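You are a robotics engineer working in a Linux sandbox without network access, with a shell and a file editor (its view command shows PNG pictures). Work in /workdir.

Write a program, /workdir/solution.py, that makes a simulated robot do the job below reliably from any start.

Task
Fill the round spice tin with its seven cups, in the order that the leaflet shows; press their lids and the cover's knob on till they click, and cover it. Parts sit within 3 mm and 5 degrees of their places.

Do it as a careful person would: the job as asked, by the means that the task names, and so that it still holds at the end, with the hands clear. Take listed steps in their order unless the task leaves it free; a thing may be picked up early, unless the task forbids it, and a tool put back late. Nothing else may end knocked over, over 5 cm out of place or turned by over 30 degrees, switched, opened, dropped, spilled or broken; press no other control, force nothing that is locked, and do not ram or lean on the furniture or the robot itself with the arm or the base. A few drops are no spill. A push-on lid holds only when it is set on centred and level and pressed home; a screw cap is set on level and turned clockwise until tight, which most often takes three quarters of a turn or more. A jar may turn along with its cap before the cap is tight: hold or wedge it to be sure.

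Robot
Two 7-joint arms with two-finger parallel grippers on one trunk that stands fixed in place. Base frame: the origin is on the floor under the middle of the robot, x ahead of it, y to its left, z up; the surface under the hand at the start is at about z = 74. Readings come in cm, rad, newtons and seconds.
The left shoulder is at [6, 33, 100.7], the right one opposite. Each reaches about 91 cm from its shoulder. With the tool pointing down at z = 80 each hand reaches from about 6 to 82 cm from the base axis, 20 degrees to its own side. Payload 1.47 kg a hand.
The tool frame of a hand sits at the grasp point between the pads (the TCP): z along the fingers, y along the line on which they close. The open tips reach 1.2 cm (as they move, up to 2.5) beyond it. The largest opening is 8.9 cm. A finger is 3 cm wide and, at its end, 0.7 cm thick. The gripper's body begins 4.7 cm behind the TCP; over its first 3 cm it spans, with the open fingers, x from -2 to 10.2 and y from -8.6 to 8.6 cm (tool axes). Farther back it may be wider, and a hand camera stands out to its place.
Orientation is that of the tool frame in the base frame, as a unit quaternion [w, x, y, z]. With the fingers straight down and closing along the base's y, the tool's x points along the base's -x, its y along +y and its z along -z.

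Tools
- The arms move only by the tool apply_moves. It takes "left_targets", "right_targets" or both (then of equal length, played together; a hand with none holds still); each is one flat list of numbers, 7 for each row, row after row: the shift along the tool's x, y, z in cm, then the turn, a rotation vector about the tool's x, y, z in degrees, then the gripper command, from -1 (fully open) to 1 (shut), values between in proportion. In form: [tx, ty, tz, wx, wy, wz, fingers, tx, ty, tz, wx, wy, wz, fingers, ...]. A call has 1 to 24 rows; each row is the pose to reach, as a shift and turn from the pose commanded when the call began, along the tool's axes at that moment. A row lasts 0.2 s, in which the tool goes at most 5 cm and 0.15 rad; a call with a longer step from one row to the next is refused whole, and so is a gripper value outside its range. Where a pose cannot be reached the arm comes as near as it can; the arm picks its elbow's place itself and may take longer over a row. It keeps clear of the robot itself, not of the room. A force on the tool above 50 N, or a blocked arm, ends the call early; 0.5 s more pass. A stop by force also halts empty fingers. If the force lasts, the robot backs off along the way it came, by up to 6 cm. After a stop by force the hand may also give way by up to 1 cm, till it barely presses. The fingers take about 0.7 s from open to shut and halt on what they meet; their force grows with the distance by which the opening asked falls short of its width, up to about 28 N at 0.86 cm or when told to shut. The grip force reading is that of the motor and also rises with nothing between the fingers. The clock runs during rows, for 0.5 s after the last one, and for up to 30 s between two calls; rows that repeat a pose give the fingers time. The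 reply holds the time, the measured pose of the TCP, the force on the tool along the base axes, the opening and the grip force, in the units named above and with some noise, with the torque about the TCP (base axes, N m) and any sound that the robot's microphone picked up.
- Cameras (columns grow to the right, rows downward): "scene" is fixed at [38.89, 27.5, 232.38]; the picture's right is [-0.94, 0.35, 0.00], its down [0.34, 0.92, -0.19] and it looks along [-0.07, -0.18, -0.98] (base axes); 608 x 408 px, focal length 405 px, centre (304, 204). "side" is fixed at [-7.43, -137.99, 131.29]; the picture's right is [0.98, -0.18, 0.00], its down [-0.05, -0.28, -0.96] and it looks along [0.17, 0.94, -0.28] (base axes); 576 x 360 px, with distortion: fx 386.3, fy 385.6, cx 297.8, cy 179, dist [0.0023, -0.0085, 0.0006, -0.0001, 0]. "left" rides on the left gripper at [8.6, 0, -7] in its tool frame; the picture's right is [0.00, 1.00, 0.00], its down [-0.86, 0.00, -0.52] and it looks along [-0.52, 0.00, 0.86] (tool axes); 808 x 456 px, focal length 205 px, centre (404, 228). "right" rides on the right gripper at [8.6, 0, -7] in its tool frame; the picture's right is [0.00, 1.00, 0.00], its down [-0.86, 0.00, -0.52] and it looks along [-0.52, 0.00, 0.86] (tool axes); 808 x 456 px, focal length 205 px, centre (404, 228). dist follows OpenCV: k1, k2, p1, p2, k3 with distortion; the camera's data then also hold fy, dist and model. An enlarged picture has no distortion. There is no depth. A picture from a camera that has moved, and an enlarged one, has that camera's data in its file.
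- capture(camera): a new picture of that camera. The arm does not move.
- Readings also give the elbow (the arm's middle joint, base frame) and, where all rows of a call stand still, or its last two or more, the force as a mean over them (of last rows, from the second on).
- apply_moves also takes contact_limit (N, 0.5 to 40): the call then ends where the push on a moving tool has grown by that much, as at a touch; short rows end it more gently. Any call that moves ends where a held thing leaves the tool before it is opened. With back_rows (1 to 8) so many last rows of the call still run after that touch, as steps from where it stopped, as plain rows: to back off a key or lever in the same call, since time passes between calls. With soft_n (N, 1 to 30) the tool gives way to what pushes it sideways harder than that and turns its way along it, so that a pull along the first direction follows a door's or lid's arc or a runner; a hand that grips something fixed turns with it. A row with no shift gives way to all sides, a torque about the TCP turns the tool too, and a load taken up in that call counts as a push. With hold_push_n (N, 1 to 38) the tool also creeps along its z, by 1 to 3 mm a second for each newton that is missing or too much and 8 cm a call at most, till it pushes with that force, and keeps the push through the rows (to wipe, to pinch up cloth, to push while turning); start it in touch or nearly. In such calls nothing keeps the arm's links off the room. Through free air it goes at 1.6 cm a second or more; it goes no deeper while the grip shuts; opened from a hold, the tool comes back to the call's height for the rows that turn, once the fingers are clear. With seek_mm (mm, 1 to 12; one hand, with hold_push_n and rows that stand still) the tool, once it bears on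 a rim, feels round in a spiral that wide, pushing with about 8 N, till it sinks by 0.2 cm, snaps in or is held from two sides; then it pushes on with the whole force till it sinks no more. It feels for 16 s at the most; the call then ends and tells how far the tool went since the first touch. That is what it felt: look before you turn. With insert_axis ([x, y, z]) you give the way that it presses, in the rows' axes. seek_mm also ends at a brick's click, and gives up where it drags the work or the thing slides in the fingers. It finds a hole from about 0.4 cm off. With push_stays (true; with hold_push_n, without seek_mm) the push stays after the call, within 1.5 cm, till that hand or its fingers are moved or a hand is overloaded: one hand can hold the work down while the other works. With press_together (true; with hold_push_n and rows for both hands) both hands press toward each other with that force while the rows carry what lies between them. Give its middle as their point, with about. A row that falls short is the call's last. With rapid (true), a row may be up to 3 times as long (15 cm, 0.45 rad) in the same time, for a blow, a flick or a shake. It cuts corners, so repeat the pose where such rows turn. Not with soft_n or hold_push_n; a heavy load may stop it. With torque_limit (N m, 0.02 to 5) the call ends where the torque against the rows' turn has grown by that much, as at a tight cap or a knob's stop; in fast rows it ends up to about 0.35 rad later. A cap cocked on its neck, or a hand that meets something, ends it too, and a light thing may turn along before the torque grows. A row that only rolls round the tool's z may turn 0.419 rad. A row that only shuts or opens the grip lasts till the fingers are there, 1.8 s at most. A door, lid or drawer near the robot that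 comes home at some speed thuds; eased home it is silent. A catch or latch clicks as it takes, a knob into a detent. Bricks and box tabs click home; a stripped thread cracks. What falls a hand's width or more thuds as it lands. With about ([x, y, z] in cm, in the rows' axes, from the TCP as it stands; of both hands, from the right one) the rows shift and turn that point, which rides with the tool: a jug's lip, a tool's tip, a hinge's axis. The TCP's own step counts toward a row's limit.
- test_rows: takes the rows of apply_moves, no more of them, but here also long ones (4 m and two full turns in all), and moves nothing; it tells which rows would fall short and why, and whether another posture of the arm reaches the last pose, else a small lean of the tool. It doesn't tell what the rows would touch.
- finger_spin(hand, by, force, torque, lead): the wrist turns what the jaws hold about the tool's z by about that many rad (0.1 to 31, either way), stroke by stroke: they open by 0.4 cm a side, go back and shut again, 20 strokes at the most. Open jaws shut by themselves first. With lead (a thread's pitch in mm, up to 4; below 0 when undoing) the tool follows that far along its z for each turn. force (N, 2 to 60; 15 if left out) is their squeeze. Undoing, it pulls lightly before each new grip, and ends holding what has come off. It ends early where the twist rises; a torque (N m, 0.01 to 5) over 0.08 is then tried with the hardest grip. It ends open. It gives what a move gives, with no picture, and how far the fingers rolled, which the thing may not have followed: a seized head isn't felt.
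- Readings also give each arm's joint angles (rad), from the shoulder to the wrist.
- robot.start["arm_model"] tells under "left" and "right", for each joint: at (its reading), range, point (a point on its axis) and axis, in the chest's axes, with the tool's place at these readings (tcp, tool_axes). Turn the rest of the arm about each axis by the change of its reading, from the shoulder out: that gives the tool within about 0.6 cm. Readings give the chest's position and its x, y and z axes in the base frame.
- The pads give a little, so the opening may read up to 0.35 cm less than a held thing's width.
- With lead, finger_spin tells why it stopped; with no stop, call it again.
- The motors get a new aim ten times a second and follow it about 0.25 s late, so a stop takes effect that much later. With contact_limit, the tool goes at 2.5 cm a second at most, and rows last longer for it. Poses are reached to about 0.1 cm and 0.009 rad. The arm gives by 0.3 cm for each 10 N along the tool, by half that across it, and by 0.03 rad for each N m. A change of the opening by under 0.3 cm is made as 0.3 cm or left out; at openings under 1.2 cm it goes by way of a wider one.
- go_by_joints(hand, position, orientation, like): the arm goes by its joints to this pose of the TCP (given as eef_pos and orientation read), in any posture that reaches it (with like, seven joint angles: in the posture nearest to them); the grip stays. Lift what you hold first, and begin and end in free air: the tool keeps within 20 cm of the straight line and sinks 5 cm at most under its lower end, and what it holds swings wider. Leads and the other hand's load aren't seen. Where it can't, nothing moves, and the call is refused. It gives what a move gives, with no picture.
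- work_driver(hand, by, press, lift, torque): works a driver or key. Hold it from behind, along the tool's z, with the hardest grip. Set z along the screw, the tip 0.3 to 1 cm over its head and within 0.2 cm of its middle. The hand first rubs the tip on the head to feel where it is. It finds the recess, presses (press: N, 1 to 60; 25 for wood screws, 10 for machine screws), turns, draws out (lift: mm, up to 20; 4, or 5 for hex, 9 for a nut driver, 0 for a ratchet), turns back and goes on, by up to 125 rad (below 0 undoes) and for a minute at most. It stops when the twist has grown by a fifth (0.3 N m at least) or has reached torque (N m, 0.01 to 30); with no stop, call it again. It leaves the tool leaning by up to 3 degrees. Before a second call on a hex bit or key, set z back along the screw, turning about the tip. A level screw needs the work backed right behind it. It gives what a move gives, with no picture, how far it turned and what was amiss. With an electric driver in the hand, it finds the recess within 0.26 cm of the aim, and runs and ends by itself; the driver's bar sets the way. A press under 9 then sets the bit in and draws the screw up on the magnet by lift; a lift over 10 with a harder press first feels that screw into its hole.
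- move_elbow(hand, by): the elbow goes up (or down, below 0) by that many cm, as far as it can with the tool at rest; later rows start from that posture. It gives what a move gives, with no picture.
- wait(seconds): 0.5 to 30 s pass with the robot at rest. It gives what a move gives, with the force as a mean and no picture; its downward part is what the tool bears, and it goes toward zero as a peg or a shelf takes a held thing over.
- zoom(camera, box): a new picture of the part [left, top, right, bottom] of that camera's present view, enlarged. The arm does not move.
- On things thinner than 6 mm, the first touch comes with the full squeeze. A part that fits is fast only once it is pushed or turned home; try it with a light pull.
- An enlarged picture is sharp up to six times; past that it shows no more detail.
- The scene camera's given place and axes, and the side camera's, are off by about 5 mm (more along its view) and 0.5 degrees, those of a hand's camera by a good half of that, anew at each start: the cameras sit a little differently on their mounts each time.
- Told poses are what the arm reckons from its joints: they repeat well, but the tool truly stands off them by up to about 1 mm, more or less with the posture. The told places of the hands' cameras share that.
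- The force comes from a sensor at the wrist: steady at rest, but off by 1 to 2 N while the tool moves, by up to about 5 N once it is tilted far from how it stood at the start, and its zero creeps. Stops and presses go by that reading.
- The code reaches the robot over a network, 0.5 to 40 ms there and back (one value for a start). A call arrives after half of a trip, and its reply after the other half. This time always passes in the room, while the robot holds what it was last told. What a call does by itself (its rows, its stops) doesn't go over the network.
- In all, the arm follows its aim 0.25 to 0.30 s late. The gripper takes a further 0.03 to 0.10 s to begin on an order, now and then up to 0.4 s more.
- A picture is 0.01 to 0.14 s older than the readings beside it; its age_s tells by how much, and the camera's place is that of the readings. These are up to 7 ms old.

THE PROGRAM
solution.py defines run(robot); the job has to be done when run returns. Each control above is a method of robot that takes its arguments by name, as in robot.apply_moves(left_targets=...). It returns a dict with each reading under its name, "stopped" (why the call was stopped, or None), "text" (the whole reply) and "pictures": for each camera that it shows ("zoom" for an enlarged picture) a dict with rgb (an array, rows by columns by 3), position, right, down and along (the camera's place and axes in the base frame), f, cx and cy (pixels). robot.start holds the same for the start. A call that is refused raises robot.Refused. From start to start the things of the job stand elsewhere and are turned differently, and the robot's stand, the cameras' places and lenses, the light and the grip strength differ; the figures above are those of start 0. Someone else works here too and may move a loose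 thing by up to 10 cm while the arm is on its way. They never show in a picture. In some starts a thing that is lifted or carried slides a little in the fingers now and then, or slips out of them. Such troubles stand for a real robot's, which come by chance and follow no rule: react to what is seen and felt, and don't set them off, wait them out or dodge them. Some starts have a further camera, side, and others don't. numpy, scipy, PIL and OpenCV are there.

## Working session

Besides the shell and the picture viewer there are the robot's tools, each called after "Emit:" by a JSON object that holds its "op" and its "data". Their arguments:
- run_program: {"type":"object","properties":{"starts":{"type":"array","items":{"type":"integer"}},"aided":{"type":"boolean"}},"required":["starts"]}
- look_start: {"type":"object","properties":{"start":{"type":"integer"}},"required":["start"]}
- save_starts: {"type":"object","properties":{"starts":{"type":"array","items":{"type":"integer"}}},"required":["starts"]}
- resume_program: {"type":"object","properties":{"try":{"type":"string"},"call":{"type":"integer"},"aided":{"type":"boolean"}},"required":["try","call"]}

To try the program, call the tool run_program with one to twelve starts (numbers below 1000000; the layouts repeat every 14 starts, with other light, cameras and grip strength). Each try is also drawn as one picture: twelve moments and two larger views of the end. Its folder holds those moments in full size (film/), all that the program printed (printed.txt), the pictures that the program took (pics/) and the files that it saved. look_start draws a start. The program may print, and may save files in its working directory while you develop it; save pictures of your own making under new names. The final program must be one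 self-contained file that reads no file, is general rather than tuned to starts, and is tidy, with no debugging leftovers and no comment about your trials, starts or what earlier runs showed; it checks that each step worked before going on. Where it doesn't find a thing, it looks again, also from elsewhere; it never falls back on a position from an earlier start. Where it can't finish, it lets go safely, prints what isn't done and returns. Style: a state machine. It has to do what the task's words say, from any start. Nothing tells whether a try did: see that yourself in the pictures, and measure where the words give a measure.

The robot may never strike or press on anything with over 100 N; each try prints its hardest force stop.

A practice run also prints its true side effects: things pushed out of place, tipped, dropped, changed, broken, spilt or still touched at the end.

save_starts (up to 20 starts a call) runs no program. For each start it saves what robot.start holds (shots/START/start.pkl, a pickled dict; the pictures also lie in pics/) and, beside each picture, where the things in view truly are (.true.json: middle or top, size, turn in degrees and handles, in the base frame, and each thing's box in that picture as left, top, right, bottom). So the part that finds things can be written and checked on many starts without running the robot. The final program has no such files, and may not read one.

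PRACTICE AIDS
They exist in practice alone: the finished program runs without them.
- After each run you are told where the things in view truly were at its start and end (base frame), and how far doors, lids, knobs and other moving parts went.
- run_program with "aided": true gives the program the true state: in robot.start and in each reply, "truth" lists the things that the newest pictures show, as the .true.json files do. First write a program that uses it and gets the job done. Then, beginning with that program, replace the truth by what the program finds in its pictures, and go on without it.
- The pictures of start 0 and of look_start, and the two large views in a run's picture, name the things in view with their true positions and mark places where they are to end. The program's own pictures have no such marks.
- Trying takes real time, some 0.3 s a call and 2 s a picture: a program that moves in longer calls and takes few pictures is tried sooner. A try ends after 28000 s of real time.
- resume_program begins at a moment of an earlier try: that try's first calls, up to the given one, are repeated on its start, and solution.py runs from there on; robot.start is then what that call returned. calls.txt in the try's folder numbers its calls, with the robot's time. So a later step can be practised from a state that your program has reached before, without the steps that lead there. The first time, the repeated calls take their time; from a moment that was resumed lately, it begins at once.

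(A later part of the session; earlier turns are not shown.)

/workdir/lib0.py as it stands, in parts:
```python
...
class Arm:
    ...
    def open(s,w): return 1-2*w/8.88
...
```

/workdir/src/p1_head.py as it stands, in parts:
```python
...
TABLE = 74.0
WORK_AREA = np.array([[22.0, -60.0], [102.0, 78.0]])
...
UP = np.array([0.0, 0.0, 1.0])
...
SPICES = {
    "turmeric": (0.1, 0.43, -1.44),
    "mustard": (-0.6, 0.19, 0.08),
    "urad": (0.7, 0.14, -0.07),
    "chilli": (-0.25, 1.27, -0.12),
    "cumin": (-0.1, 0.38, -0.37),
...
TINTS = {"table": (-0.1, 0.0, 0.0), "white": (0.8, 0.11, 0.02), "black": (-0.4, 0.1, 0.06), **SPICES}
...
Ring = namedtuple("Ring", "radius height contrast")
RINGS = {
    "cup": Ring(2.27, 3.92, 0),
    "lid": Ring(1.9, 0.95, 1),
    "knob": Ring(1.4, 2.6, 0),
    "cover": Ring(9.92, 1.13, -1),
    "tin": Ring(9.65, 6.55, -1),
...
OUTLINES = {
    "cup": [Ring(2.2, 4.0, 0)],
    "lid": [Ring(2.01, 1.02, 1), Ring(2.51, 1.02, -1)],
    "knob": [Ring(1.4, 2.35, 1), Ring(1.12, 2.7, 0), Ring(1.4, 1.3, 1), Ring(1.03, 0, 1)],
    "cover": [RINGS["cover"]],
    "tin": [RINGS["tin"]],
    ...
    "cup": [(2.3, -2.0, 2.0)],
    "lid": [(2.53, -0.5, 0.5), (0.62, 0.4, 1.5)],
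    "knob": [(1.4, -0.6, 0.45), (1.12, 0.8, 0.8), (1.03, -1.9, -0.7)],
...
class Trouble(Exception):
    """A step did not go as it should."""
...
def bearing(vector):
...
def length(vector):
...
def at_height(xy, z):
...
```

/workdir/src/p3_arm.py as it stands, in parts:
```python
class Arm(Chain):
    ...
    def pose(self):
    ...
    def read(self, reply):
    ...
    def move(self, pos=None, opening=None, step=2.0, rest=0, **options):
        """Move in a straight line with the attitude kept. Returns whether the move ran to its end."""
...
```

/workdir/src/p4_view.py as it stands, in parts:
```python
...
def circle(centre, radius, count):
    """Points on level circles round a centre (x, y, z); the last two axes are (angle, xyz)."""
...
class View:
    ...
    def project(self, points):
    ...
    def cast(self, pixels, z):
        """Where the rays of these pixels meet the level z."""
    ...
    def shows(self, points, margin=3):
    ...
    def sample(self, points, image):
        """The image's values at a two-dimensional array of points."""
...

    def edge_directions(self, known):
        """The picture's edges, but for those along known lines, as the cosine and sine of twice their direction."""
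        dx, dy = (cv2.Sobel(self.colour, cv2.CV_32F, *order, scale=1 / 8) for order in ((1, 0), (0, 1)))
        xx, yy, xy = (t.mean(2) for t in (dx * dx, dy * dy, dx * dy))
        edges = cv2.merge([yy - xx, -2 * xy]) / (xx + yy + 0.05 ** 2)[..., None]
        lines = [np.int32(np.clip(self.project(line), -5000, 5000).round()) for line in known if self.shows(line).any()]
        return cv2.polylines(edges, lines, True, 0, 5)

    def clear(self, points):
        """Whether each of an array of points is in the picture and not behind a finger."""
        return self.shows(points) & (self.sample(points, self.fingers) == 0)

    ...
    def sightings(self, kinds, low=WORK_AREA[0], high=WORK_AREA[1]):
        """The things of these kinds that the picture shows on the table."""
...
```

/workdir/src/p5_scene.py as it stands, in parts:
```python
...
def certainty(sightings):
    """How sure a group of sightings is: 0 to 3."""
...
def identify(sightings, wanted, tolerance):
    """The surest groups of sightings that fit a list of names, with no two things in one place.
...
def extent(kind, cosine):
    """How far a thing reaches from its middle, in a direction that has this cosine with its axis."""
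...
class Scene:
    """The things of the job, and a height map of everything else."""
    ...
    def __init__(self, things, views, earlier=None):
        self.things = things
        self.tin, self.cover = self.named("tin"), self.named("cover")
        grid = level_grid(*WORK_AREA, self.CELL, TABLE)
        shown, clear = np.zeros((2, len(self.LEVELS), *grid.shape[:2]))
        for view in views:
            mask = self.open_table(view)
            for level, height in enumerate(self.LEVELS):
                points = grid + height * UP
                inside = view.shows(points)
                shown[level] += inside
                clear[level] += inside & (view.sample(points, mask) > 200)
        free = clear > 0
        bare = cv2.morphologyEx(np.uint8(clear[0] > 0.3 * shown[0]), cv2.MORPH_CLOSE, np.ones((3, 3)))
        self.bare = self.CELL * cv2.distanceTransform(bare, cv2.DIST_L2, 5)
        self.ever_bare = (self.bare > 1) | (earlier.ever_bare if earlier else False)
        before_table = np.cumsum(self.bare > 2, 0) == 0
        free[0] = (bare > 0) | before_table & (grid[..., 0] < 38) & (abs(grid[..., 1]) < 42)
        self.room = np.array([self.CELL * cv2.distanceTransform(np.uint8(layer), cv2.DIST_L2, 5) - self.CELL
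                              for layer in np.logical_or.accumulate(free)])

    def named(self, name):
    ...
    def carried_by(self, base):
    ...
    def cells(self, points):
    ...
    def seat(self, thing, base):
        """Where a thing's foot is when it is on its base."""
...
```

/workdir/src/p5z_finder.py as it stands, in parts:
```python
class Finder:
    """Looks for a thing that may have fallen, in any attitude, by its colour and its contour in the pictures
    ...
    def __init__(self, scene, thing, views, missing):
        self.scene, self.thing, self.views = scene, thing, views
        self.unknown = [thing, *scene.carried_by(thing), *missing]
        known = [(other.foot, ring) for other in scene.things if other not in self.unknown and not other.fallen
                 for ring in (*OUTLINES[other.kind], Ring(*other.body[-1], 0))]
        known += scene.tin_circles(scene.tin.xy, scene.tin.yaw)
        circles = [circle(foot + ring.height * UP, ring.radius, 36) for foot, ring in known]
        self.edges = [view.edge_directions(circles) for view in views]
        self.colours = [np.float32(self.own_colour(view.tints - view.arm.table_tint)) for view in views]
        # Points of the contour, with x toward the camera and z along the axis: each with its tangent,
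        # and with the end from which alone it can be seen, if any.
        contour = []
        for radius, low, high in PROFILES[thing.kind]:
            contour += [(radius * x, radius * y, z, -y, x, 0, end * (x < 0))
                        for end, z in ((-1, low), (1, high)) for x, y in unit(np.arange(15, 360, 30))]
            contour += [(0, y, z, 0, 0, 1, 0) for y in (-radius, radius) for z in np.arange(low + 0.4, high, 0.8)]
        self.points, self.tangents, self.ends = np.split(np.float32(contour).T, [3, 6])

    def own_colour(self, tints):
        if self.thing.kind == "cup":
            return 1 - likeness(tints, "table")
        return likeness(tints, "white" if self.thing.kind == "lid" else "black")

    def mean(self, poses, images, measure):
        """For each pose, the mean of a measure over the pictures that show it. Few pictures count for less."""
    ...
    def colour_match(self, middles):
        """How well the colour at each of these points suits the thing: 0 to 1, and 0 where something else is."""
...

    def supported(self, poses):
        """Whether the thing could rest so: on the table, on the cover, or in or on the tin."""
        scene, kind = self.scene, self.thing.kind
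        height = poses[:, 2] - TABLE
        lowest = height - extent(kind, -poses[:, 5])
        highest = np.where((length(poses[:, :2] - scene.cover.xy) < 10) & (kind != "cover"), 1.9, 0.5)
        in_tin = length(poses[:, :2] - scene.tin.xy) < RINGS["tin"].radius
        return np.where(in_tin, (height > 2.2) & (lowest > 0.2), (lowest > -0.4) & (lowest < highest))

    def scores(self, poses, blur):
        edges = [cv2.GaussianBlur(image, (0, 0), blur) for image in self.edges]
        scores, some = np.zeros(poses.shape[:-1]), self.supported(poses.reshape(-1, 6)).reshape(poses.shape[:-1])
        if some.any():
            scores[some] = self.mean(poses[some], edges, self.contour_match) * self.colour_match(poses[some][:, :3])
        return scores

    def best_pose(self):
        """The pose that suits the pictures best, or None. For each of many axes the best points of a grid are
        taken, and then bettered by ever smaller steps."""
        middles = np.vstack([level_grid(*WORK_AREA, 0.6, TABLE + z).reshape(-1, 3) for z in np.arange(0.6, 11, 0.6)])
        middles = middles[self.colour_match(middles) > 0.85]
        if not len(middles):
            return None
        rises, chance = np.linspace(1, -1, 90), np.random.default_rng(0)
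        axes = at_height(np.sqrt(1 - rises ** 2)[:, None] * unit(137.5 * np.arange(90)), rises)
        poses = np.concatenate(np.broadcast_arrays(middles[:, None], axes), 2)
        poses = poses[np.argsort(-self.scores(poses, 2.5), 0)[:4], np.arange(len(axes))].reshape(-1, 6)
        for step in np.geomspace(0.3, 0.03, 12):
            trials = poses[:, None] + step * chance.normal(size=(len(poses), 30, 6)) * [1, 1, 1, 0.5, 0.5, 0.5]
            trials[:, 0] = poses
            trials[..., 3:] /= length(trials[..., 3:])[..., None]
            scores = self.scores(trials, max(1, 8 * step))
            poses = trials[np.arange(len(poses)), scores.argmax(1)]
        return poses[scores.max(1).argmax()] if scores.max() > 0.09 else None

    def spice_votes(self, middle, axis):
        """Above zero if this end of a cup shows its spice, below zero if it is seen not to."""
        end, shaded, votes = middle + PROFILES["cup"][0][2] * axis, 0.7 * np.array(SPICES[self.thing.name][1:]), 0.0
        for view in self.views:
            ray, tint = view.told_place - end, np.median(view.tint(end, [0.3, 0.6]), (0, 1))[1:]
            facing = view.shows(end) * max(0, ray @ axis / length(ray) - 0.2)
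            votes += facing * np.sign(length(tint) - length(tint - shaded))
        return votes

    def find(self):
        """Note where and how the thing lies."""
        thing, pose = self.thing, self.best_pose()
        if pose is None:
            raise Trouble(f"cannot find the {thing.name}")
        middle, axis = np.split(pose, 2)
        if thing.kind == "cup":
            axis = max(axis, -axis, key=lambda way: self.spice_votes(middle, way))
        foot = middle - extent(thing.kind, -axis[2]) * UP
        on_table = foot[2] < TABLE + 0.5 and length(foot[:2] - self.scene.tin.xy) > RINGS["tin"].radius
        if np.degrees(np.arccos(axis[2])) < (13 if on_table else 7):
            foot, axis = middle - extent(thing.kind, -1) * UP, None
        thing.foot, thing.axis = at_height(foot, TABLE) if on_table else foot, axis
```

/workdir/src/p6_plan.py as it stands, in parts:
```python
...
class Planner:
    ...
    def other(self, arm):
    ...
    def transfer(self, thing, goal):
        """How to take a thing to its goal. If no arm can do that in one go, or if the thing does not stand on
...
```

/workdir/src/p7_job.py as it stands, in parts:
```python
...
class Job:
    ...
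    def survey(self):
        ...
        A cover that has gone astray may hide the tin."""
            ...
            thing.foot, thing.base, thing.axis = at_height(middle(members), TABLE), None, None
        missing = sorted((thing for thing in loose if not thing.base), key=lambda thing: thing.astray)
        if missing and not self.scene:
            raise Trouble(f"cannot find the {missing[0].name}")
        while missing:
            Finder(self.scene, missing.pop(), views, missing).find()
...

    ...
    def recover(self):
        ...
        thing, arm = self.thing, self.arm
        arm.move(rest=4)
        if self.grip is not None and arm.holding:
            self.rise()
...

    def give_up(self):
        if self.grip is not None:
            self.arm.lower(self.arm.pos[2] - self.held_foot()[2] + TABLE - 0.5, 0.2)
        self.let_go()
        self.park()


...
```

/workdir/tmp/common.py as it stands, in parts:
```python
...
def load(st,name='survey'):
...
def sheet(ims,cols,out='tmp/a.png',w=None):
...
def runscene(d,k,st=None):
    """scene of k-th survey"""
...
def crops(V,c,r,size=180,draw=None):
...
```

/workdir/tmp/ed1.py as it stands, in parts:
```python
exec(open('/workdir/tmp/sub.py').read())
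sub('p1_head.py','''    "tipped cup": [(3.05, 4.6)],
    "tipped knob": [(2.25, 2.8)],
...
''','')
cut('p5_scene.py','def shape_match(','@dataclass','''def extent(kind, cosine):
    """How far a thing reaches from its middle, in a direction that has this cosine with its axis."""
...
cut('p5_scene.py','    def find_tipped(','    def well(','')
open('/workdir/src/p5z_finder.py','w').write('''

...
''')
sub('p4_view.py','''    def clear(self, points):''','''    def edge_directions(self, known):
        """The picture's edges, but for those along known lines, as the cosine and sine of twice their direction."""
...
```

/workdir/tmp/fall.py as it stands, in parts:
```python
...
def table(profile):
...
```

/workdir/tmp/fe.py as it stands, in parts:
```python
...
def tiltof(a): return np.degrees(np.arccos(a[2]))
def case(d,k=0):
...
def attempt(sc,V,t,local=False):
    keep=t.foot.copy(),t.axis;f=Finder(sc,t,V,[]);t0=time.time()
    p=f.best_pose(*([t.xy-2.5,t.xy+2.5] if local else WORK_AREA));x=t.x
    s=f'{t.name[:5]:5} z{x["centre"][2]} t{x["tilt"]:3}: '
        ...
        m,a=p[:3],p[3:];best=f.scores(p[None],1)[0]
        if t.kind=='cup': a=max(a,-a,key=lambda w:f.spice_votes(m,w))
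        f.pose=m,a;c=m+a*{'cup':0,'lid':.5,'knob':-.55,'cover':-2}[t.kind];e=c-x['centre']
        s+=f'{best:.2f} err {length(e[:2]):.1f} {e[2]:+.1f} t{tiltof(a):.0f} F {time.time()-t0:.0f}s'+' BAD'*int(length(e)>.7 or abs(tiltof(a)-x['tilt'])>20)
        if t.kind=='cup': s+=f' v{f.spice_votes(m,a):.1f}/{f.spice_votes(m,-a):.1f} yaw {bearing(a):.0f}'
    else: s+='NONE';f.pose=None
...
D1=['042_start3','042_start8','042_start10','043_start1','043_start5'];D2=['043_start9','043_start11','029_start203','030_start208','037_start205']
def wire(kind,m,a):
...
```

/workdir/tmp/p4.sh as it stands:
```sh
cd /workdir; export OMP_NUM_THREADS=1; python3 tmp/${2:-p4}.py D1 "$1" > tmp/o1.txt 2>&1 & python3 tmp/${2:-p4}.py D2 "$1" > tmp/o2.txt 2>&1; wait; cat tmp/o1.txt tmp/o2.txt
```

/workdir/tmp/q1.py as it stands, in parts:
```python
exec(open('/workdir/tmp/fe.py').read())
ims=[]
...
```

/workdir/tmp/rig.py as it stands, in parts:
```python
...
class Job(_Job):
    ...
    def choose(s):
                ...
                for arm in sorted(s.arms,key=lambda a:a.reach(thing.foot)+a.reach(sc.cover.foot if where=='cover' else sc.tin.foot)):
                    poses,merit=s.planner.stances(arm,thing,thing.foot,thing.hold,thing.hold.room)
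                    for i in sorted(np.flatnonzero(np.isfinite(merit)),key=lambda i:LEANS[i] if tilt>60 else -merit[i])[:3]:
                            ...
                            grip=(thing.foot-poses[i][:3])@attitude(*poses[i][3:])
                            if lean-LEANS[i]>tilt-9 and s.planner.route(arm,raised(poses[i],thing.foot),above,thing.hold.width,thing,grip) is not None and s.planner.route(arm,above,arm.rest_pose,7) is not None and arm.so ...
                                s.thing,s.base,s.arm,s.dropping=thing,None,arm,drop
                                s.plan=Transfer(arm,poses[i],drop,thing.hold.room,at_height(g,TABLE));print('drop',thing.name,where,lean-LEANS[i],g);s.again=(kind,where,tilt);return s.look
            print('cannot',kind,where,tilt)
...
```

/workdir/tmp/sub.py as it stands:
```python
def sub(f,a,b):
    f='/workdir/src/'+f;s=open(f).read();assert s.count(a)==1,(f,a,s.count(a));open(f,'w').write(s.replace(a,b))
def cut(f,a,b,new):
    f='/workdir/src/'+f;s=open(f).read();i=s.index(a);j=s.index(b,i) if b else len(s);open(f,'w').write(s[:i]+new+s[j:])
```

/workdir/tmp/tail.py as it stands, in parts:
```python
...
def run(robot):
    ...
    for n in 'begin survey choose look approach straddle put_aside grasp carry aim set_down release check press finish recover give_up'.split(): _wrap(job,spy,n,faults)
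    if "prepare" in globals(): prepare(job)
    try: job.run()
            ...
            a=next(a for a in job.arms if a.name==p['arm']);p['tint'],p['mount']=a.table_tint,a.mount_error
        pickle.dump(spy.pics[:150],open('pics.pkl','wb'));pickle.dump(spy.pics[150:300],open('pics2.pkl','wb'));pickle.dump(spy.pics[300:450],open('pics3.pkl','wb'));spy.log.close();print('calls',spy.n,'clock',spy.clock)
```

```bash
cd /workdir; cat > tmp/ed2.py <<'EOF'
exec(open('/workdir/tmp/sub.py').read())
cut('p7_job.py','        missing = sorted((thing','        while missing:','''        if loose and not self.scene:
            raise Trouble(f"cannot find the {loose[0].name}")
        missing = [thing for thing in loose if thing.astray or not thing.base and thing.kind not in ("tin", "cover")]
''')
sub('p7_job.py','''        arm.move(rest=4)
        if self.grip''','''        if self.grip is not None:
            arm.move(rest=4)
        if self.grip''')
EOF
python3 tmp/ed2.py
python3 - <<'EOF'
s=open('/workdir/tmp/fe.py').read()
s=s.replace("p=f.best_pose(*([t.xy-2.5,t.xy+2.5] if local else WORK_AREA));","p=f.best_pose();")
open('/workdir/tmp/fe.py','w').write(s)
EOF
cat > tmp/q5.py <<'EOF'
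exec(open('/workdir/tmp/fe.py').read())
for d in eval(sys.argv[1]):
    sc,V=case(d)
    for t in sc.things[1:]:
        if t.odd: t.axis=np.array([.7,0,.7])
    S=[s for v in V for s in v.sightings(['tin','cover'])];print(d,[(g[0].name,round(certainty(g),1)) for g in identify(S,['tin','cover'],.7)])
    n={}
    for t in sc.things[1:]:
        if t.x and not t.odd and t.kind!='cover' and not sc.carried_by(t):
            k=t.kind,t.base is None;n[k]=n.get(k,0)+1
            if n[k]>(2 if k==('lid',False) else 1): continue
            b,t.base=t.base,None;print('   ',attempt(sc,V,t)[0],flush=True);t.base=b
EOF
time sh tmp/p4.sh "" q5
```

```text
042_start3 [('tin', np.float64(3.0)), ('cover', np.float64(2.1))]
    turme z76.4 t  0: 0.18 err 0.4 +0.1 t9 F 19s v6.5/0.0 yaw -57
    lid   z75.0 t  0: 0.58 err 0.0 +0.1 t1 F 11s
042_start8 [('tin', np.float64(3.0)), ('cover', np.float64(1.9))]
    turme z76.4 t  0: 0.18 err 34.0 +0.5 t74 F 18s BAD v3.8/0.0 yaw -124
    lid   z75.0 t  0: 0.61 err 0.0 -0.0 t2 F 9s
    knob  z75.4 t  0: 0.35 err 0.1 +0.0 t1 F 11s
042_start10 [('tin', np.float64(2.9))]
    turme z76.4 t  0: 0.17 err 0.8 +0.6 t16 F 18s BAD v8.6/0.0 yaw 10
    musta z76.0 t  0: 0.42 err 0.1 -0.2 t5 F 17s v4.7/0.0 yaw 61
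    lid   z75.0 t  0: 0.47 err 0.2 -0.0 t3 F 10s
043_start1 [('tin', np.float64(3.0)), ('cover', np.float64(2.8))]
    chill z76.4 t  0: 0.20 err 0.3 +0.0 t6 F 21s v11.2/0.0 yaw -5
    lid   z78.7 t  0: 0.25 err 15.0 -2.1 t62 F 10s BAD
    lid   z78.7 t  0: 0.32 err 0.1 +0.8 t173 F 11s BAD
    lid   z75.0 t  0: 0.52 err 0.1 -0.1 t0 F 10s
043_start5 [('cover', np.float64(3.0)), ('tin', np.float64(2.7))]
    turme z76.4 t  0: 0.17 err 0.2 +0.9 t132 F 18s BAD v0.0/-3.3 yaw 59
    lid   z75.0 t  0: 0.43 err 0.4 +0.1 t12 F 7s
043_start9 [('cover', np.float64(2.9)), ('tin', np.float64(2.8))]
    chill z76.4 t  0: 0.16 err 0.4 +0.2 t12 F 18s v10.4/0.0 yaw 109
    lid   z75.0 t  0: 0.58 err 0.1 +0.1 t3 F 8s
    lid   z78.7 t  0: 0.36 err 0.2 +0.2 t2 F 9s
043_start11 [('tin', np.float64(2.9)), ('cover', np.float64(2.9))]
    turme z76.4 t  0: 0.22 err 0.4 +0.2 t11 F 20s v12.9/0.0 yaw 5
    lid   z75.0 t  0: 0.58 err 0.2 -0.0 t2 F 8s
029_start203 [('tin', np.float64(3.0)), ('cover', np.float64(2.9))]
    masoo z76.0 t  0: 0.43 err 0.2 -0.1 t4 F 22s v7.5/0.0 yaw -60
    lid   z75.0 t  0: 0.60 err 0.2 -0.0 t1 F 17s
030_start208 [('tin', np.float64(2.9)), ('cover', np.float64(2.8))]
    musta z76.0 t  0: 0.42 err 0.0 -0.3 t2 F 25s v10.1/0.0 yaw -141
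    lid   z75.0 t  0: 0.56 err 0.1 -0.0 t1 F 17s
037_start205 [('tin', np.float64(2.9)), ('cover', np.float64(2.9))]
    turme z76.0 t  0: 0.48 err 0.1 -0.1 t1 F 21s v8.6/0.0 yaw 66
    lid   z75.0 t  0: 0.56 err 0.2 +0.1 t3 F 16s
real	3m38.920s
user	6m51.535s
sys	0m10.077s
```

```bash
cd /workdir; cat > tmp/ed2.py <<'EOF'
exec(open('/workdir/tmp/sub.py').read())
sub('p1_head.py','"lid": [(2.53, -0.5, 0.5), (0.62, 0.4, 1.5)]','"lid": [(2.53, -0.5, 0.5), (2.0, 0.5, 0.5), (0.62, 0.4, 1.5)]')
cut('p5z_finder.py','    def spice_votes(self','    def find(self','')
sub('p5z_finder.py','''    def supported(self, poses):''','''    def spice_match(self, view, tints, poses):
        """Above zero if one picture shows a cup's spice at its top, below zero if it is seen not to be there."""
        tops, shaded = poses[:, :3] + extent("cup", 1) * poses[:, 3:], 0.7 * np.array(SPICES[self.thing.name][1:])
        rays, hues = view.told_place - tops, (view.sample(tops[None], tints)[0] - view.arm.table_tint)[:, 1:]
        facing = np.maximum((rays * poses[:, 3:]).sum(1) / length(rays) - 0.2, 0)
        return facing * np.sign(length(hues) - length(hues - shaded))

    def supported(self, poses):''')
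cut('p5z_finder.py','    def scores(self','    def best_pose(self','''    def scores(self, poses, blur):
        edges = [cv2.GaussianBlur(image, (0, 0), blur) for image in self.edges]
        scores, some = np.zeros(poses.shape[:-1]), self.supported(poses)
        scores[some] = self.mean(poses[some], edges, self.contour_match) * self.colour_match(poses[some][:, :3])
        if self.thing.kind == "cup":
            scores[some] *= 1 + self.mean(poses[some], [view.tints for view in self.views], self.spice_match)
        return scores

''')
cut('p5z_finder.py','        height = poses[:, 2]','        return np.where(in_tin','''        xy, height = poses[..., :2], poses[..., 2] - TABLE
        lowest = height - extent(kind, -poses[..., 5])
        highest = np.where((length(xy - scene.cover.xy) < RINGS["cover"].radius) & (kind != "cover"), 1.9, 0.5)
        in_tin = length(xy - scene.tin.xy) < RINGS["tin"].radius
''')
sub('p5z_finder.py','''            trials[:, 0] = poses
''','''            trials[:, 0], trials[:, 1] = poses, poses * [1, 1, 1, -1, -1, -1]
''')
sub('p5z_finder.py','''        if thing.kind == "cup":
            axis = max(axis, -axis, key=lambda way: self.spice_votes(middle, way))
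''','')
EOF
python3 tmp/ed2.py
python3 - <<'EOF'
s=open('/workdir/tmp/fe.py').read()
s=s.replace("        if t.kind=='cup': a=max(a,-a,key=lambda w:f.spice_votes(m,w))\n","").replace(" v{f.spice_votes(m,a):.1f}/{f.spice_votes(m,-a):.1f}","")
open('/workdir/tmp/fe.py','w').write(s)
EOF
cat > tmp/q5.py <<'EOF'
exec(open('/workdir/tmp/fe.py').read())
KINDS=['cup','lid','knob']
exec(sys.argv[2])
class Big(Thing):
    body=[(3.6,7)]
for d in eval(sys.argv[1]):
    sc,V=case(d)
    for t in sc.things[1:]:
        if t.odd: t.axis=np.array([.7,0,.7])
        if t.odd and length(t.xy-sc.tin.xy)>10: t.__class__=Big
    n={};print(d)
    for t in sc.things[1:]:
        if t.x and t.kind in KINDS and not sc.carried_by(t) and (t.odd or t.base):
            k=t.kind,t.odd;n[k]=n.get(k,0)+1
            if n[k]>(3 if k!=('cup',False) else 1): continue
            b,t.base=t.base,None;print('   ',attempt(sc,V,t)[0],flush=True);t.base=b
EOF
time sh tmp/p4.sh "" q5
```

```text
042_start3
    turme z76.4 t  0: 0.24 err 0.5 +0.2 t9 F 24s yaw -62
    masoo z80.1 t 30: 0.34 err 0.1 +0.1 t29 F 26s yaw 68
    carda z80.1 t 59: 0.30 err 0.0 -0.1 t59 F 27s yaw -68
    cumin z77.3 t  0: 0.51 err 0.0 +0.0 t3 F 26s yaw 134
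    lid   z76.3 t  0: 0.42 err 0.0 +0.0 t1 F 17s
    knob  z75.3 t 76: 0.25 err 0.1 +0.1 t77 F 10s
042_start8
    turme z76.4 t  0: 0.25 err 0.2 +0.1 t6 F 23s yaw -6
    masoo z77.3 t  0: 0.54 err 0.1 -0.1 t7 F 24s yaw 65
    carda z77.3 t 57: 0.22 err 0.0 -0.1 t59 F 26s yaw 32
    cumin z80.7 t 90: 0.26 err 0.1 -0.0 t93 F 25s yaw -127
    lid   z75.1 t153: 0.55 err 0.1 +0.2 t149 F 12s
042_start10
    turme z76.4 t  0: 0.26 err 0.5 +0.6 t13 F 24s BAD yaw -112
    chill z77.4 t125: 0.15 err 51.5 -0.6 t50 F 23s BAD yaw -3
    urad  z78.4 t 91: 0.26 err 0.2 +0.0 t91 F 21s yaw 178
    lid   z76.3 t  0: 0.52 err 0.1 -0.0 t1 F 11s
    knob  z75.4 t 93: 0.22 err 106.3 +0.5 t63 F 11s BAD
043_start1
    chill z76.4 t  0: 0.30 err 0.3 +0.0 t6 F 28s yaw -2
    lid   z78.7 t  0: 0.30 err 16.6 -2.6 t117 F 15s BAD
    lid   z78.7 t  0: 0.30 err 22.9 -2.6 t117 F 16s BAD
    lid   z78.7 t  0: 0.30 err 20.8 -2.6 t117 F 15s BAD
    lid   z75.0 t180: 0.56 err 0.0 +0.1 t178 F 15s
    lid   z78.6 t100: 0.30 err 24.1 -2.5 t117 F 15s BAD
    lid   z79.6 t  0: 0.30 err 17.4 -3.5 t117 F 15s BAD
    knob  z79.1 t 54: 0.12 err 0.1 +0.0 t55 F 10s
043_start5
    turme z76.4 t  0: 0.19 err 0.5 +0.9 t39 F 20s BAD yaw -145
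    lid   z78.3 t116: 0.26 err 15.0 -1.9 t112 F 9s BAD
    lid   z75.0 t180: 0.58 err 0.1 +0.1 t178 F 10s
    lid   z79.4 t  0: 0.35 err 0.1 +0.1 t3 F 10s
    knob  z78.4 t  9: 0.23 err 66.3 -3.0 t66 F 8s BAD
043_start9
    chill z76.4 t  0: 0.24 err 0.3 +0.3 t8 F 23s yaw 35
    lid   z78.9 t 20: 0.39 err 0.1 +0.1 t24 F 12s
    lid   z78.9 t141: 0.28 err 23.7 -2.0 t112 F 12s BAD
    lid   z75.0 t180: 0.61 err 0.1 +0.2 t177 F 12s
    lid   z78.7 t  0: 0.32 err 0.1 +0.9 t170 F 11s BAD
    knob  z78.6 t118: 0.21 err 64.0 -3.5 t64 F 10s BAD
043_start11
    turme z76.4 t  0: 0.35 err 0.4 +0.2 t10 F 26s yaw -1
    lid   z79.4 t  0: 0.40 err 0.0 -0.0 t1 F 12s
    lid   z80.5 t 29: 0.35 err 0.0 +0.0 t29 F 13s
    lid   z75.1 t152: 0.45 err 0.0 +0.0 t153 F 12s
    knob  z78.7 t 56: 0.24 err 58.8 -3.4 t55 F 9s BAD
029_start203
    turme z76.3 t 90: 0.47 err 0.2 -0.1 t91 F 29s yaw 159
    chill z76.3 t 90: 0.34 err 0.1 -0.2 t86 F 28s yaw 97
    urad  z76.3 t 90: 0.39 err 0.1 -0.1 t90 F 28s yaw 84
    knob  z75.3 t 76: 0.28 err 0.2 +0.1 t77 F 14s
030_start208
    turme z76.3 t 90: 0.40 err 0.1 -0.2 t90 F 28s yaw -115
    chill z76.3 t 90: 0.41 err 0.0 -0.0 t90 F 25s yaw 39
    urad  z76.3 t 90: 0.42 err 0.0 +0.1 t90 F 26s yaw -44
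    knob  z75.4 t 90: 0.23 err 0.1 +0.1 t91 F 15s
037_start205
    chill z76.3 t 90: 0.40 err 0.1 -0.1 t91 F 28s yaw 1
    urad  z76.3 t 90: 0.41 err 0.3 -0.2 t10 F 28s BAD yaw -20
    masoo z76.3 t 90: 0.45 err 0.1 -0.0 t90 F 28s yaw -97
    knob  z75.4 t 90: 0.29 err 0.2 -0.0 t90 F 13s
real	9m10.943s
user	16m36.445s
sys	0m23.642s
```

```bash
cd /workdir; cat > tmp/q1.py <<'EOF'
exec(open('/workdir/tmp/fe.py').read())
class Big(Thing):
    body=[(3.6,7)]
ims=[]
for d,k,z in [[('043_start1','lid',78.6),('043_start5','lid',78.3),('043_start9','lid',78.7)],[('043_start5','knob',78.4),('042_start10','knob',75.4),('042_start10','cup',77.4)]][sys.argv[1]=='D2']:
    sc,V=case(d)
    for t in sc.things[1:]:
        if t.odd: t.axis=np.array([.7,0,.7])
        if t.odd and length(t.xy-sc.tin.xy)>10: t.__class__=Big
    t=next(t for t in sc.things[1:] if t.kind==k and t.x and t.x['centre'][2]==z);t.base=None
    s,f=attempt(sc,V,t);c=f.pose[0];print(s,c,sc.bare[sc.cells(c)],sum(v.shows(c,10) for v in V))
    W=sorted([v for v in V if v.shows(c,10)],key=lambda v:length(v.told_place-c))
    C=crops(W,c,4,150,wire(k,*f.pose))[:10];ims+=C+[C[0]*0]*(10-len(C))
sheet(ims,10,'tmp/%s.png'%sys.argv[1])
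EOF
sh tmp/p4.sh "" q1; python3 -c "
import cv2,numpy as np;cv2.imwrite('tmp/a.png',np.vstack([cv2.imread('tmp/D1.png'),cv2.imread('tmp/D2.png')]))"
```

```text
lid   z78.6 t100: 0.30 err 24.1 -2.5 t117 F 15s BAD [ 84.17 -17.46  76.31] 1.12 10
lid   z78.3 t116: 0.26 err 15.0 -1.9 t112 F 10s BAD [80.6   9.45 76.61] 1.12 15
lid   z78.7 t  0: 0.32 err 0.1 +0.9 t170 F 11s BAD [61.49 13.9  80.06] 20.87876 16
knob  z78.4 t  9: 0.23 err 66.3 -3.0 t66 F 9s BAD [ 61.56 -45.57  75.65] 1.12 7
knob  z75.4 t 93: 0.22 err 106.3 +0.5 t63 F 10s BAD [ 61.38 -43.69  76.16] 1.6 7
chill z77.4 t125: 0.15 err 51.5 -0.6 t50 F 22s BAD yaw -3 [101.92 -22.2   76.84] 7.2000003 5
```

View /workdir/tmp/a.png

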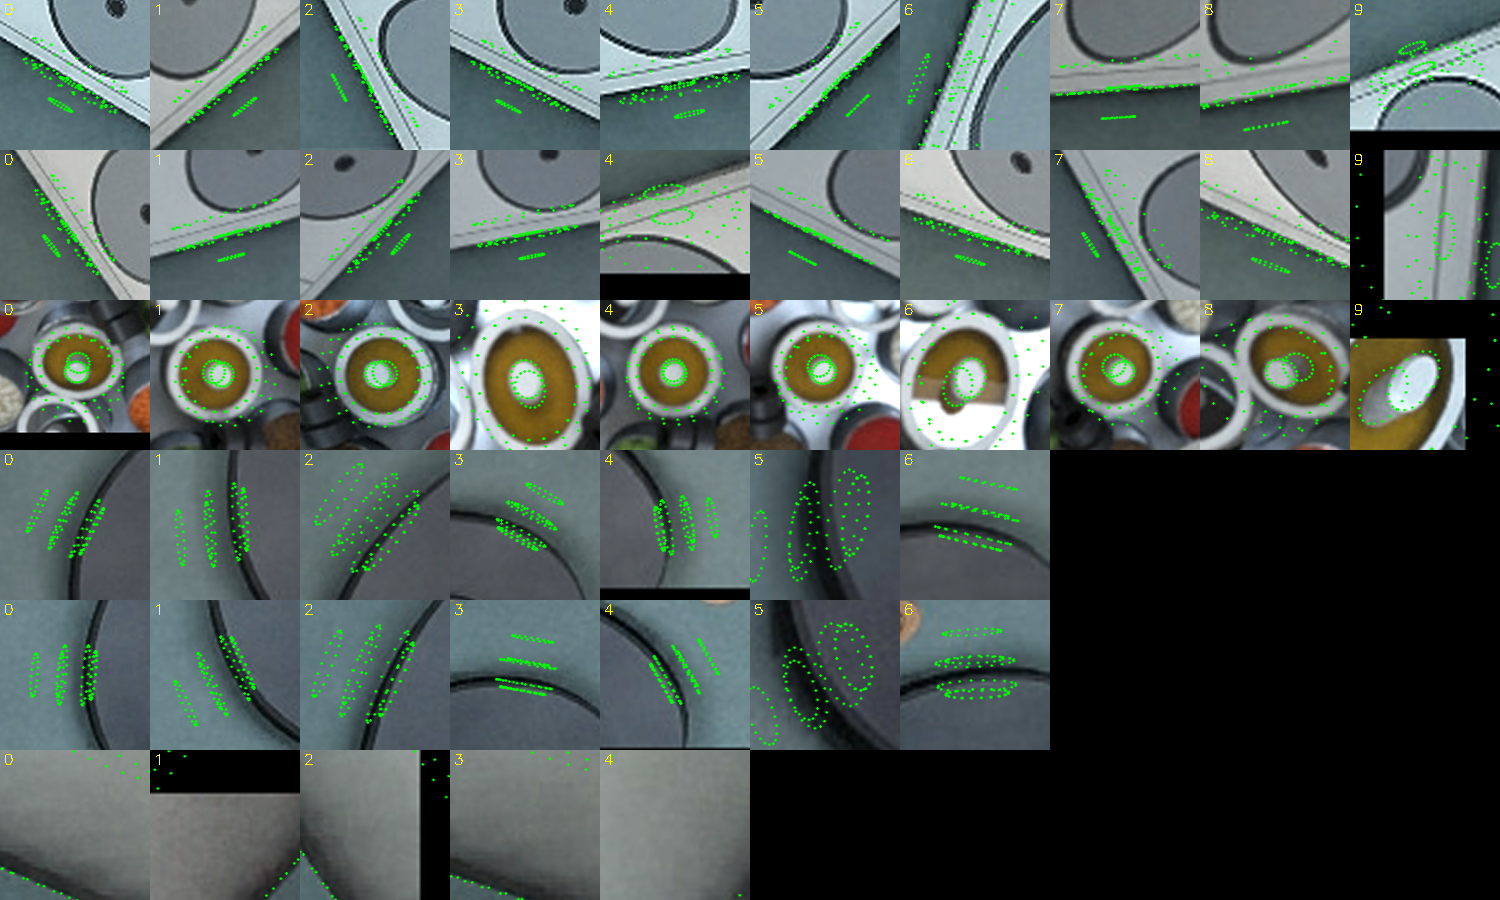

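```bash
cd /workdir; cat > tmp/ed2.py <<'EOF'
exec(open('/workdir/tmp/sub.py').read())
cut('p4_view.py','    def edge_directions(self','    def clear(self','''    def edge_directions(self):
        """The picture's edges, as the cosine and sine of twice their direction."""
        dx, dy = (cv2.Sobel(self.colour, cv2.CV_32F, *order, scale=1 / 8) for order in ((1, 0), (0, 1)))
        xx, yy, xy = (t.mean(2) for t in (dx * dx, dy * dy, dx * dy))
        return cv2.merge([yy - xx, -2 * xy]) / (xx + yy + 0.05 ** 2)[..., None]

''')
sub('p5z_finder.py','''        self.edges = [view.edge_directions(circles) for view in views]''','''        self.edges = [self.strange_edges(view, circles) for view in views]''')
sub('p5z_finder.py','''    def own_colour(self''','''    def strange_edges(self, view, known):
        """A picture's edges within the free part of the table. Those along known lines count for little."""
        behind = view.cast(np.indices(view.size).T, TABLE)
        lines = [np.int32(np.clip(view.project(line), -5000, 5000).round()) for line in known if view.shows(line).any()]
        weight = cv2.polylines(np.ones(view.size[::-1], np.float32), lines, True, SOFT, 5)
        return view.edge_directions() * (weight * self.scene.ever_bare[self.scene.cells(behind)])[..., None]

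    def own_colour(self''')
cut('p5z_finder.py','        tops, shaded =','    def supported','''        tops, shaded = poses[:, :3] + extent("cup", 1) * poses[:, 3:], np.array(SPICES[self.thing.name]) * [1, 0.7, 0.7]
        rays, seen = view.told_place - tops, view.sample(tops[:, None], tints) - view.arm.table_tint
        spice = length((seen - [shaded, TINTS["table"], TINTS["white"]]) * [0.1, 1, 1]).argmin(1) == 0
        return np.maximum((rays * poses[:, 3:]).sum(1) / length(rays) - 0.2, 0) * np.where(spice, 1, -1)

''')
EOF
python3 tmp/ed2.py; time sh tmp/p4.sh "SOFT=.3;PROFILES['cup']=[(2.3,-2,2),(2.22,2,2)]" q5
```

```text
Still running in the background as job /tmp/bash_jobs.1000/367df18d6a01 (pid 9903).
```

```bash
cd /workdir; sed -i 's/thing.foot,thing.hold,thing.hold.room)/thing.foot,HOLDS[kind])/; s/above,thing.hold.width/above,HOLDS[kind].width/; s/drop,thing.hold.room,/drop,HOLDS[kind],/' tmp/rig.py; grep -c "thing.hold" tmp/rig.py; sleep 60; cat tmp/o1.txt tmp/o2.txt
```

```text
0
042_start3
    turme z76.4 t  0: 0.37 err 0.3 +0.1 t4 F 33s yaw 5
    masoo z80.1 t 30: 0.46 err 0.0 +0.0 t29 F 36s yaw 68
    carda z80.1 t 59: 0.35 err 0.1 +0.0 t59 F 39s yaw -68
    cumin z77.3 t  0: 0.61 err 0.0 +0.1 t3 F 36s yaw 133
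    lid   z76.3 t  0: 0.44 err 0.0 +0.0 t1 F 15s
    knob  z75.3 t 76: 0.24 err 0.1 +0.1 t77 F 10s
042_start8
    turme z76.4 t  0: 0.44 err 0.2 +0.0 t6 F 33s yaw -4
    masoo z77.3 t  0: 0.65 err 0.1 -0.1 t6 F 32s yaw 63
    carda z77.3 t 57: 0.30 err 28.7 -0.5 t81 F 33s BAD yaw -107
    cumin z80.7 t 90: 0.30 err 33.2 -3.9 t81 F 35s BAD yaw -107
    lid   z75.1 t153: 0.55 err 0.1 +0.2 t149 F 12s
042_start10
    turme z76.4 t  0: 0.44 err 0.3 +0.1 t7 F 30s yaw -37
    chill z77.4 t125: 0.26 err 51.4 -0.6 t130 F 33s BAD yaw 177
    urad  z78.4 t 91: 0.28 err 0.2 +0.0 t92 F 33s yaw 178
    lid   z76.3 t  0: 0.52 err 0.1 -0.0 t1 F 13s
    knob  z75.4 t 93: 0.16 err 32.8 +0.2 t115 F 12s BAD
043_start1
    chill z76.4 t  0: 0.56 err 0.1 -0.1 t3 F 37s yaw -54
    lid   z78.7 t  0: 0.20 err 0.1 +0.2 t4 F 15s
    lid   z78.7 t  0: 0.32 err 0.1 +0.2 t3 F 15s
    lid   z78.7 t  0: 0.24 err 0.1 +0.2 t1 F 13s
    lid   z75.0 t180: 0.56 err 0.0 +0.1 t178 F 14s
    lid   z78.6 t100: 0.21 err 0.1 +0.0 t100 F 14s
    lid   z79.6 t  0: 0.34 err 0.1 -0.0 t1 F 14s
    knob  z79.1 t 54: 0.15 err 0.1 +0.0 t55 F 9s
043_start5
    turme z76.4 t  0: 0.23 err 0.1 +1.2 t37 F 24s BAD yaw -127
    lid   z78.3 t116: 0.22 err 0.2 +0.4 t117 F 8s
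    lid   z75.0 t180: 0.58 err 0.1 +0.1 t178 F 9s
    lid   z79.4 t  0: 0.42 err 0.2 +0.1 t0 F 9s
    knob  z78.4 t  9: 0.17 err 0.2 +0.1 t10 F 8s
043_start9
    chill z76.4 t  0: 0.38 err 0.3 +0.3 t6 F 31s yaw 37
    lid   z78.9 t 20: 0.44 err 0.1 +0.1 t23 F 12s
    lid   z78.9 t141: 0.30 err 0.1 -0.0 t140 F 11s
    lid   z75.0 t180: 0.61 err 0.1 +0.2 t177 F 12s
    lid   z78.7 t  0: 0.39 err 0.1 +0.2 t2 F 12s
    knob  z78.6 t118: 0.17 err 9.3 -0.1 t99 F 11s BAD
043_start11
    turme z76.4 t  0: 0.57 err 0.1 +0.0 t3 F 36s yaw -14
    lid   z79.4 t  0: 0.46 err 0.0 -0.0 t2 F 13s
    lid   z80.5 t 29: 0.42 err 0.0 +0.0 t29 F 14s
    lid   z75.1 t152: 0.45 err 0.1 +0.0 t153 F 13s
    knob  z78.7 t 56: 0.18 err 8.6 -0.3 t89 F 11s BAD
029_start203
    turme z76.3 t 90: 0.54 err 0.1 -0.1 t91 F 41s yaw 159
    chill z76.3 t 90: 0.35 err 0.1 -0.2 t87 F 38s yaw 97
    urad  z76.3 t 90: 0.39 err 0.1 -0.0 t90 F 39s yaw 84
    knob  z75.3 t 76: 0.28 err 0.2 +0.1 t77 F 14s
030_start208
    turme z76.3 t 90: 0.38 err 0.1 -0.1 t90 F 38s yaw -115
    chill z76.3 t 90: 0.39 err 0.0 -0.0 t90 F 41s yaw 38
    urad  z76.3 t 90: 0.37 err 0.0 +0.1 t90 F 41s yaw -43
    knob  z75.4 t 90: 0.23 err 0.1 +0.2 t91 F 16s
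037_start205
    chill z76.3 t 90: 0.42 err 0.2 -0.1 t91 F 37s yaw 0
    urad  z76.3 t 90: 0.35 err 0.8 -0.3 t9 F 35s BAD yaw -15
    masoo z76.3 t 90: 0.40 err 0.1 +0.0 t90 F 34s yaw -96
    knob  z75.4 t 90: 0.29 err 0.2 -0.0 t90 F 11s
```

```bash
cd /workdir; cat > tmp/ed2.py <<'EOF'
exec(open('/workdir/tmp/sub.py').read())
sub('p5z_finder.py','''                 for ring in (*OUTLINES[other.kind], Ring(*other.body[-1], 0))]''','''                 for ring in (*OUTLINES[other.kind], *other.body, (other.body[0][0], 0))]''')
sub('p5z_finder.py','''[circle(foot + ring.height * UP, ring.radius, 36) for foot, ring in known]''','''[circle(foot + height * UP, radius, 36) for foot, (radius, height, *_) in known]''')
sub('p5z_finder.py','SOFT','0.3')
sub('p5_scene.py','(self.bare > 1) | (earlier','np.pad(self.bare[1:-1, 1:-1] > 1, 1) | (earlier')
EOF
python3 tmp/ed2.py; time sh tmp/p4.sh "KINDS=['cup']" q5
```

```text
042_start3
    turme z76.4 t  0: 0.28 err 0.5 +0.2 t9 F 27s yaw -64
    masoo z80.1 t 30: 0.36 err 0.1 +0.0 t29 F 29s yaw 69
    carda z80.1 t 59: 0.29 err 0.0 -0.0 t59 F 28s yaw -67
    cumin z77.3 t  0: 0.50 err 0.0 +0.0 t3 F 27s yaw 121
042_start8
    turme z76.4 t  0: 0.32 err 0.2 +0.0 t6 F 25s yaw 1
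    masoo z77.3 t  0: 0.53 err 0.1 -0.2 t6 F 24s yaw 62
    carda z77.3 t 57: 0.25 err 0.0 -0.1 t58 F 26s yaw 32
    cumin z80.7 t 90: 0.23 err 0.1 -0.0 t92 F 27s yaw -127
042_start10
    turme z76.4 t  0: 0.33 err 0.6 +0.5 t17 F 24s BAD yaw -17
    chill z77.4 t125: 0.16 err 0.0 +0.0 t123 F 25s yaw 123
    urad  z78.4 t 91: 0.27 err 0.2 -0.0 t89 F 24s yaw -2
043_start1
    chill z76.4 t  0: 0.37 err 0.1 -0.0 t4 F 28s yaw -50
043_start5
    turme z76.4 t  0: 0.19 err 0.1 +1.2 t33 F 23s BAD yaw -133
043_start9
    chill z76.4 t  0: 0.26 err 0.3 +0.3 t7 F 25s yaw 31
043_start11
    turme z76.4 t  0: 0.38 err 0.2 +0.1 t7 F 28s yaw -58
029_start203
    turme z76.3 t 90: 0.47 err 0.2 -0.1 t91 F 30s yaw 159
    chill z76.3 t 90: 0.34 err 0.1 -0.2 t86 F 31s yaw 97
    urad  z76.3 t 90: 0.39 err 0.1 -0.1 t90 F 31s yaw 84
030_start208
    turme z76.3 t 90: 0.40 err 0.1 -0.2 t90 F 30s yaw -115
    chill z76.3 t 90: 0.41 err 0.0 -0.0 t90 F 32s yaw 39
    urad  z76.3 t 90: 0.42 err 0.0 +0.1 t91 F 29s yaw -43
037_start205
    chill z76.3 t 90: 0.40 err 0.1 -0.1 t91 F 29s yaw 1
    urad  z76.3 t 90: 0.39 err 0.2 -0.1 t91 F 28s yaw -41
    masoo z76.3 t 90: 0.45 err 0.1 -0.0 t90 F 29s yaw -97
real	6m5.640s
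user	11m25.500s
sys	0m20.351s
```

```bash
cd /workdir; cat > tmp/ed2.py <<'EOF'
exec(open('/workdir/tmp/sub.py').read())
cut('p5z_finder.py','''    def find(self):''',None,'''    def find(self):
        """Note where and how the thing lies. A cup in a well is half hidden, so its tilt is less sure."""
        thing, kind, pose = self.thing, self.thing.kind, self.best_pose()
        if pose is None:
            raise Trouble(f"cannot find the {thing.name}")
        middle, axis = np.split(pose, 2)
        foot = middle - extent(kind, -axis[2]) * UP
        on_table = foot[2] < TABLE + 0.5 and length(foot[:2] - self.scene.tin.xy) > RINGS["tin"].radius
        if np.degrees(np.arccos(axis[2])) < (18 if kind == "cup" and not on_table else 9):
            foot, axis = middle + extent(kind, 1) * (axis - UP) - extent(kind, -1) * UP, None
        thing.foot, thing.axis = at_height(foot, TABLE) if on_table else foot, axis
''')
s=open('/workdir/tmp/tail.py').read()
s=s.replace("    if \"prepare\" in globals()","""    _find=Finder.find;_tr=Planner.transfer
    def find(f):
        _find(f);t=f.thing;print('found',t.name,t.foot,None if t.axis is None else (int(np.degrees(np.arccos(t.axis[2]))),int(bearing(t.axis))),end=' ')
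        X={(tuple(x['centre']),x['tilt']) for p in spy.pics[-26:] for x in p['truth'] or [] if t.name in x['name'] and x['name'].endswith((' cup','cup lid','cover knob','big steel cover')) and (t.name!='cover' or 'big' in x['name'])}
        print('true',min(X,key=lambda x:length(x[0][:2]-t.xy)) if X else '')
    def tr(p,t,g):
        t0=_time.time();r=_tr(p,t,g)
        if t.astray: print('plan',t.name,r.arm.name,r.pick,r.place,np.array(r.hold),int(_time.time()-t0),'s call',spy.n)
        return r
    Finder.find,Planner.transfer=find,tr
    if \"prepare\" in globals()""")
s=s.replace("pickle.dump(spy.pics[:150],open('pics.pkl','wb'));pickle.dump(spy.pics[150:300],open('pics2.pkl','wb'));pickle.dump(spy.pics[300:450],open('pics3.pkl','wb'));","[pickle.dump(spy.pics[i*150:i*150+150],open(f'pics{i}.pkl','wb')) for i in range(5)];")
open('/workdir/tmp/tail.py','w').write(s)
EOF
python3 tmp/ed2.py
cat > tmp/q6.py <<'EOF'
exec(open('/workdir/tmp/fe.py').read())
for d in eval(sys.argv[1]):
    if d[:2]!='04': continue
    sc,V=case(d);_,_,pl=runscene(d,0);print(d)
    odd=[t for t in sc.things[1:] if t.odd];m=list(odd)
    while m:
        try: Finder(sc,m.pop(),V,m).find()
        except Trouble as e: print(e)
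    pl.scene=sc=Scene(sc.things,V,sc)
    for a in pl.arms: a.robot=None
    pickle.dump((pl,odd),open(f'data/pl{d}.pkl','wb'))
EOF
cat > tmp/q7.py <<'EOF'
exec(open('/workdir/tmp/fe.py').read())
for d in (D1+D2[:2])[sys.argv[1]=='D2'::2]:
    pl,odd=pickle.load(open(f'data/pl{d}.pkl','rb'));sc=pl.scene;print(d)
    for t in odd:
        t0=time.time();base={'cup':sc.tin,'lid':sc.named('turmeric'),'knob':sc.cover}[t.kind]
        try: r=pl.transfer(t,sc.seat(t,base));r=r.arm.name[0],r.pick,r.place,np.array(r.hold)[[0,1,3]]
        except Trouble as e: r=[e]
        print('  ',t.name[:5],t.foot,'tin %.0f'%length(t.xy-sc.tin.xy),t.fallen and (int(tiltof(t.axis)),int(bearing(t.axis))),*r,int(time.time()-t0),flush=True)
EOF
time sh tmp/p4.sh "" q6
```

```text
042_start3
042_start8
042_start10
043_start1
043_start5
043_start9
043_start11
real	7m17.756s
user	9m24.263s
sys	0m20.896s
```

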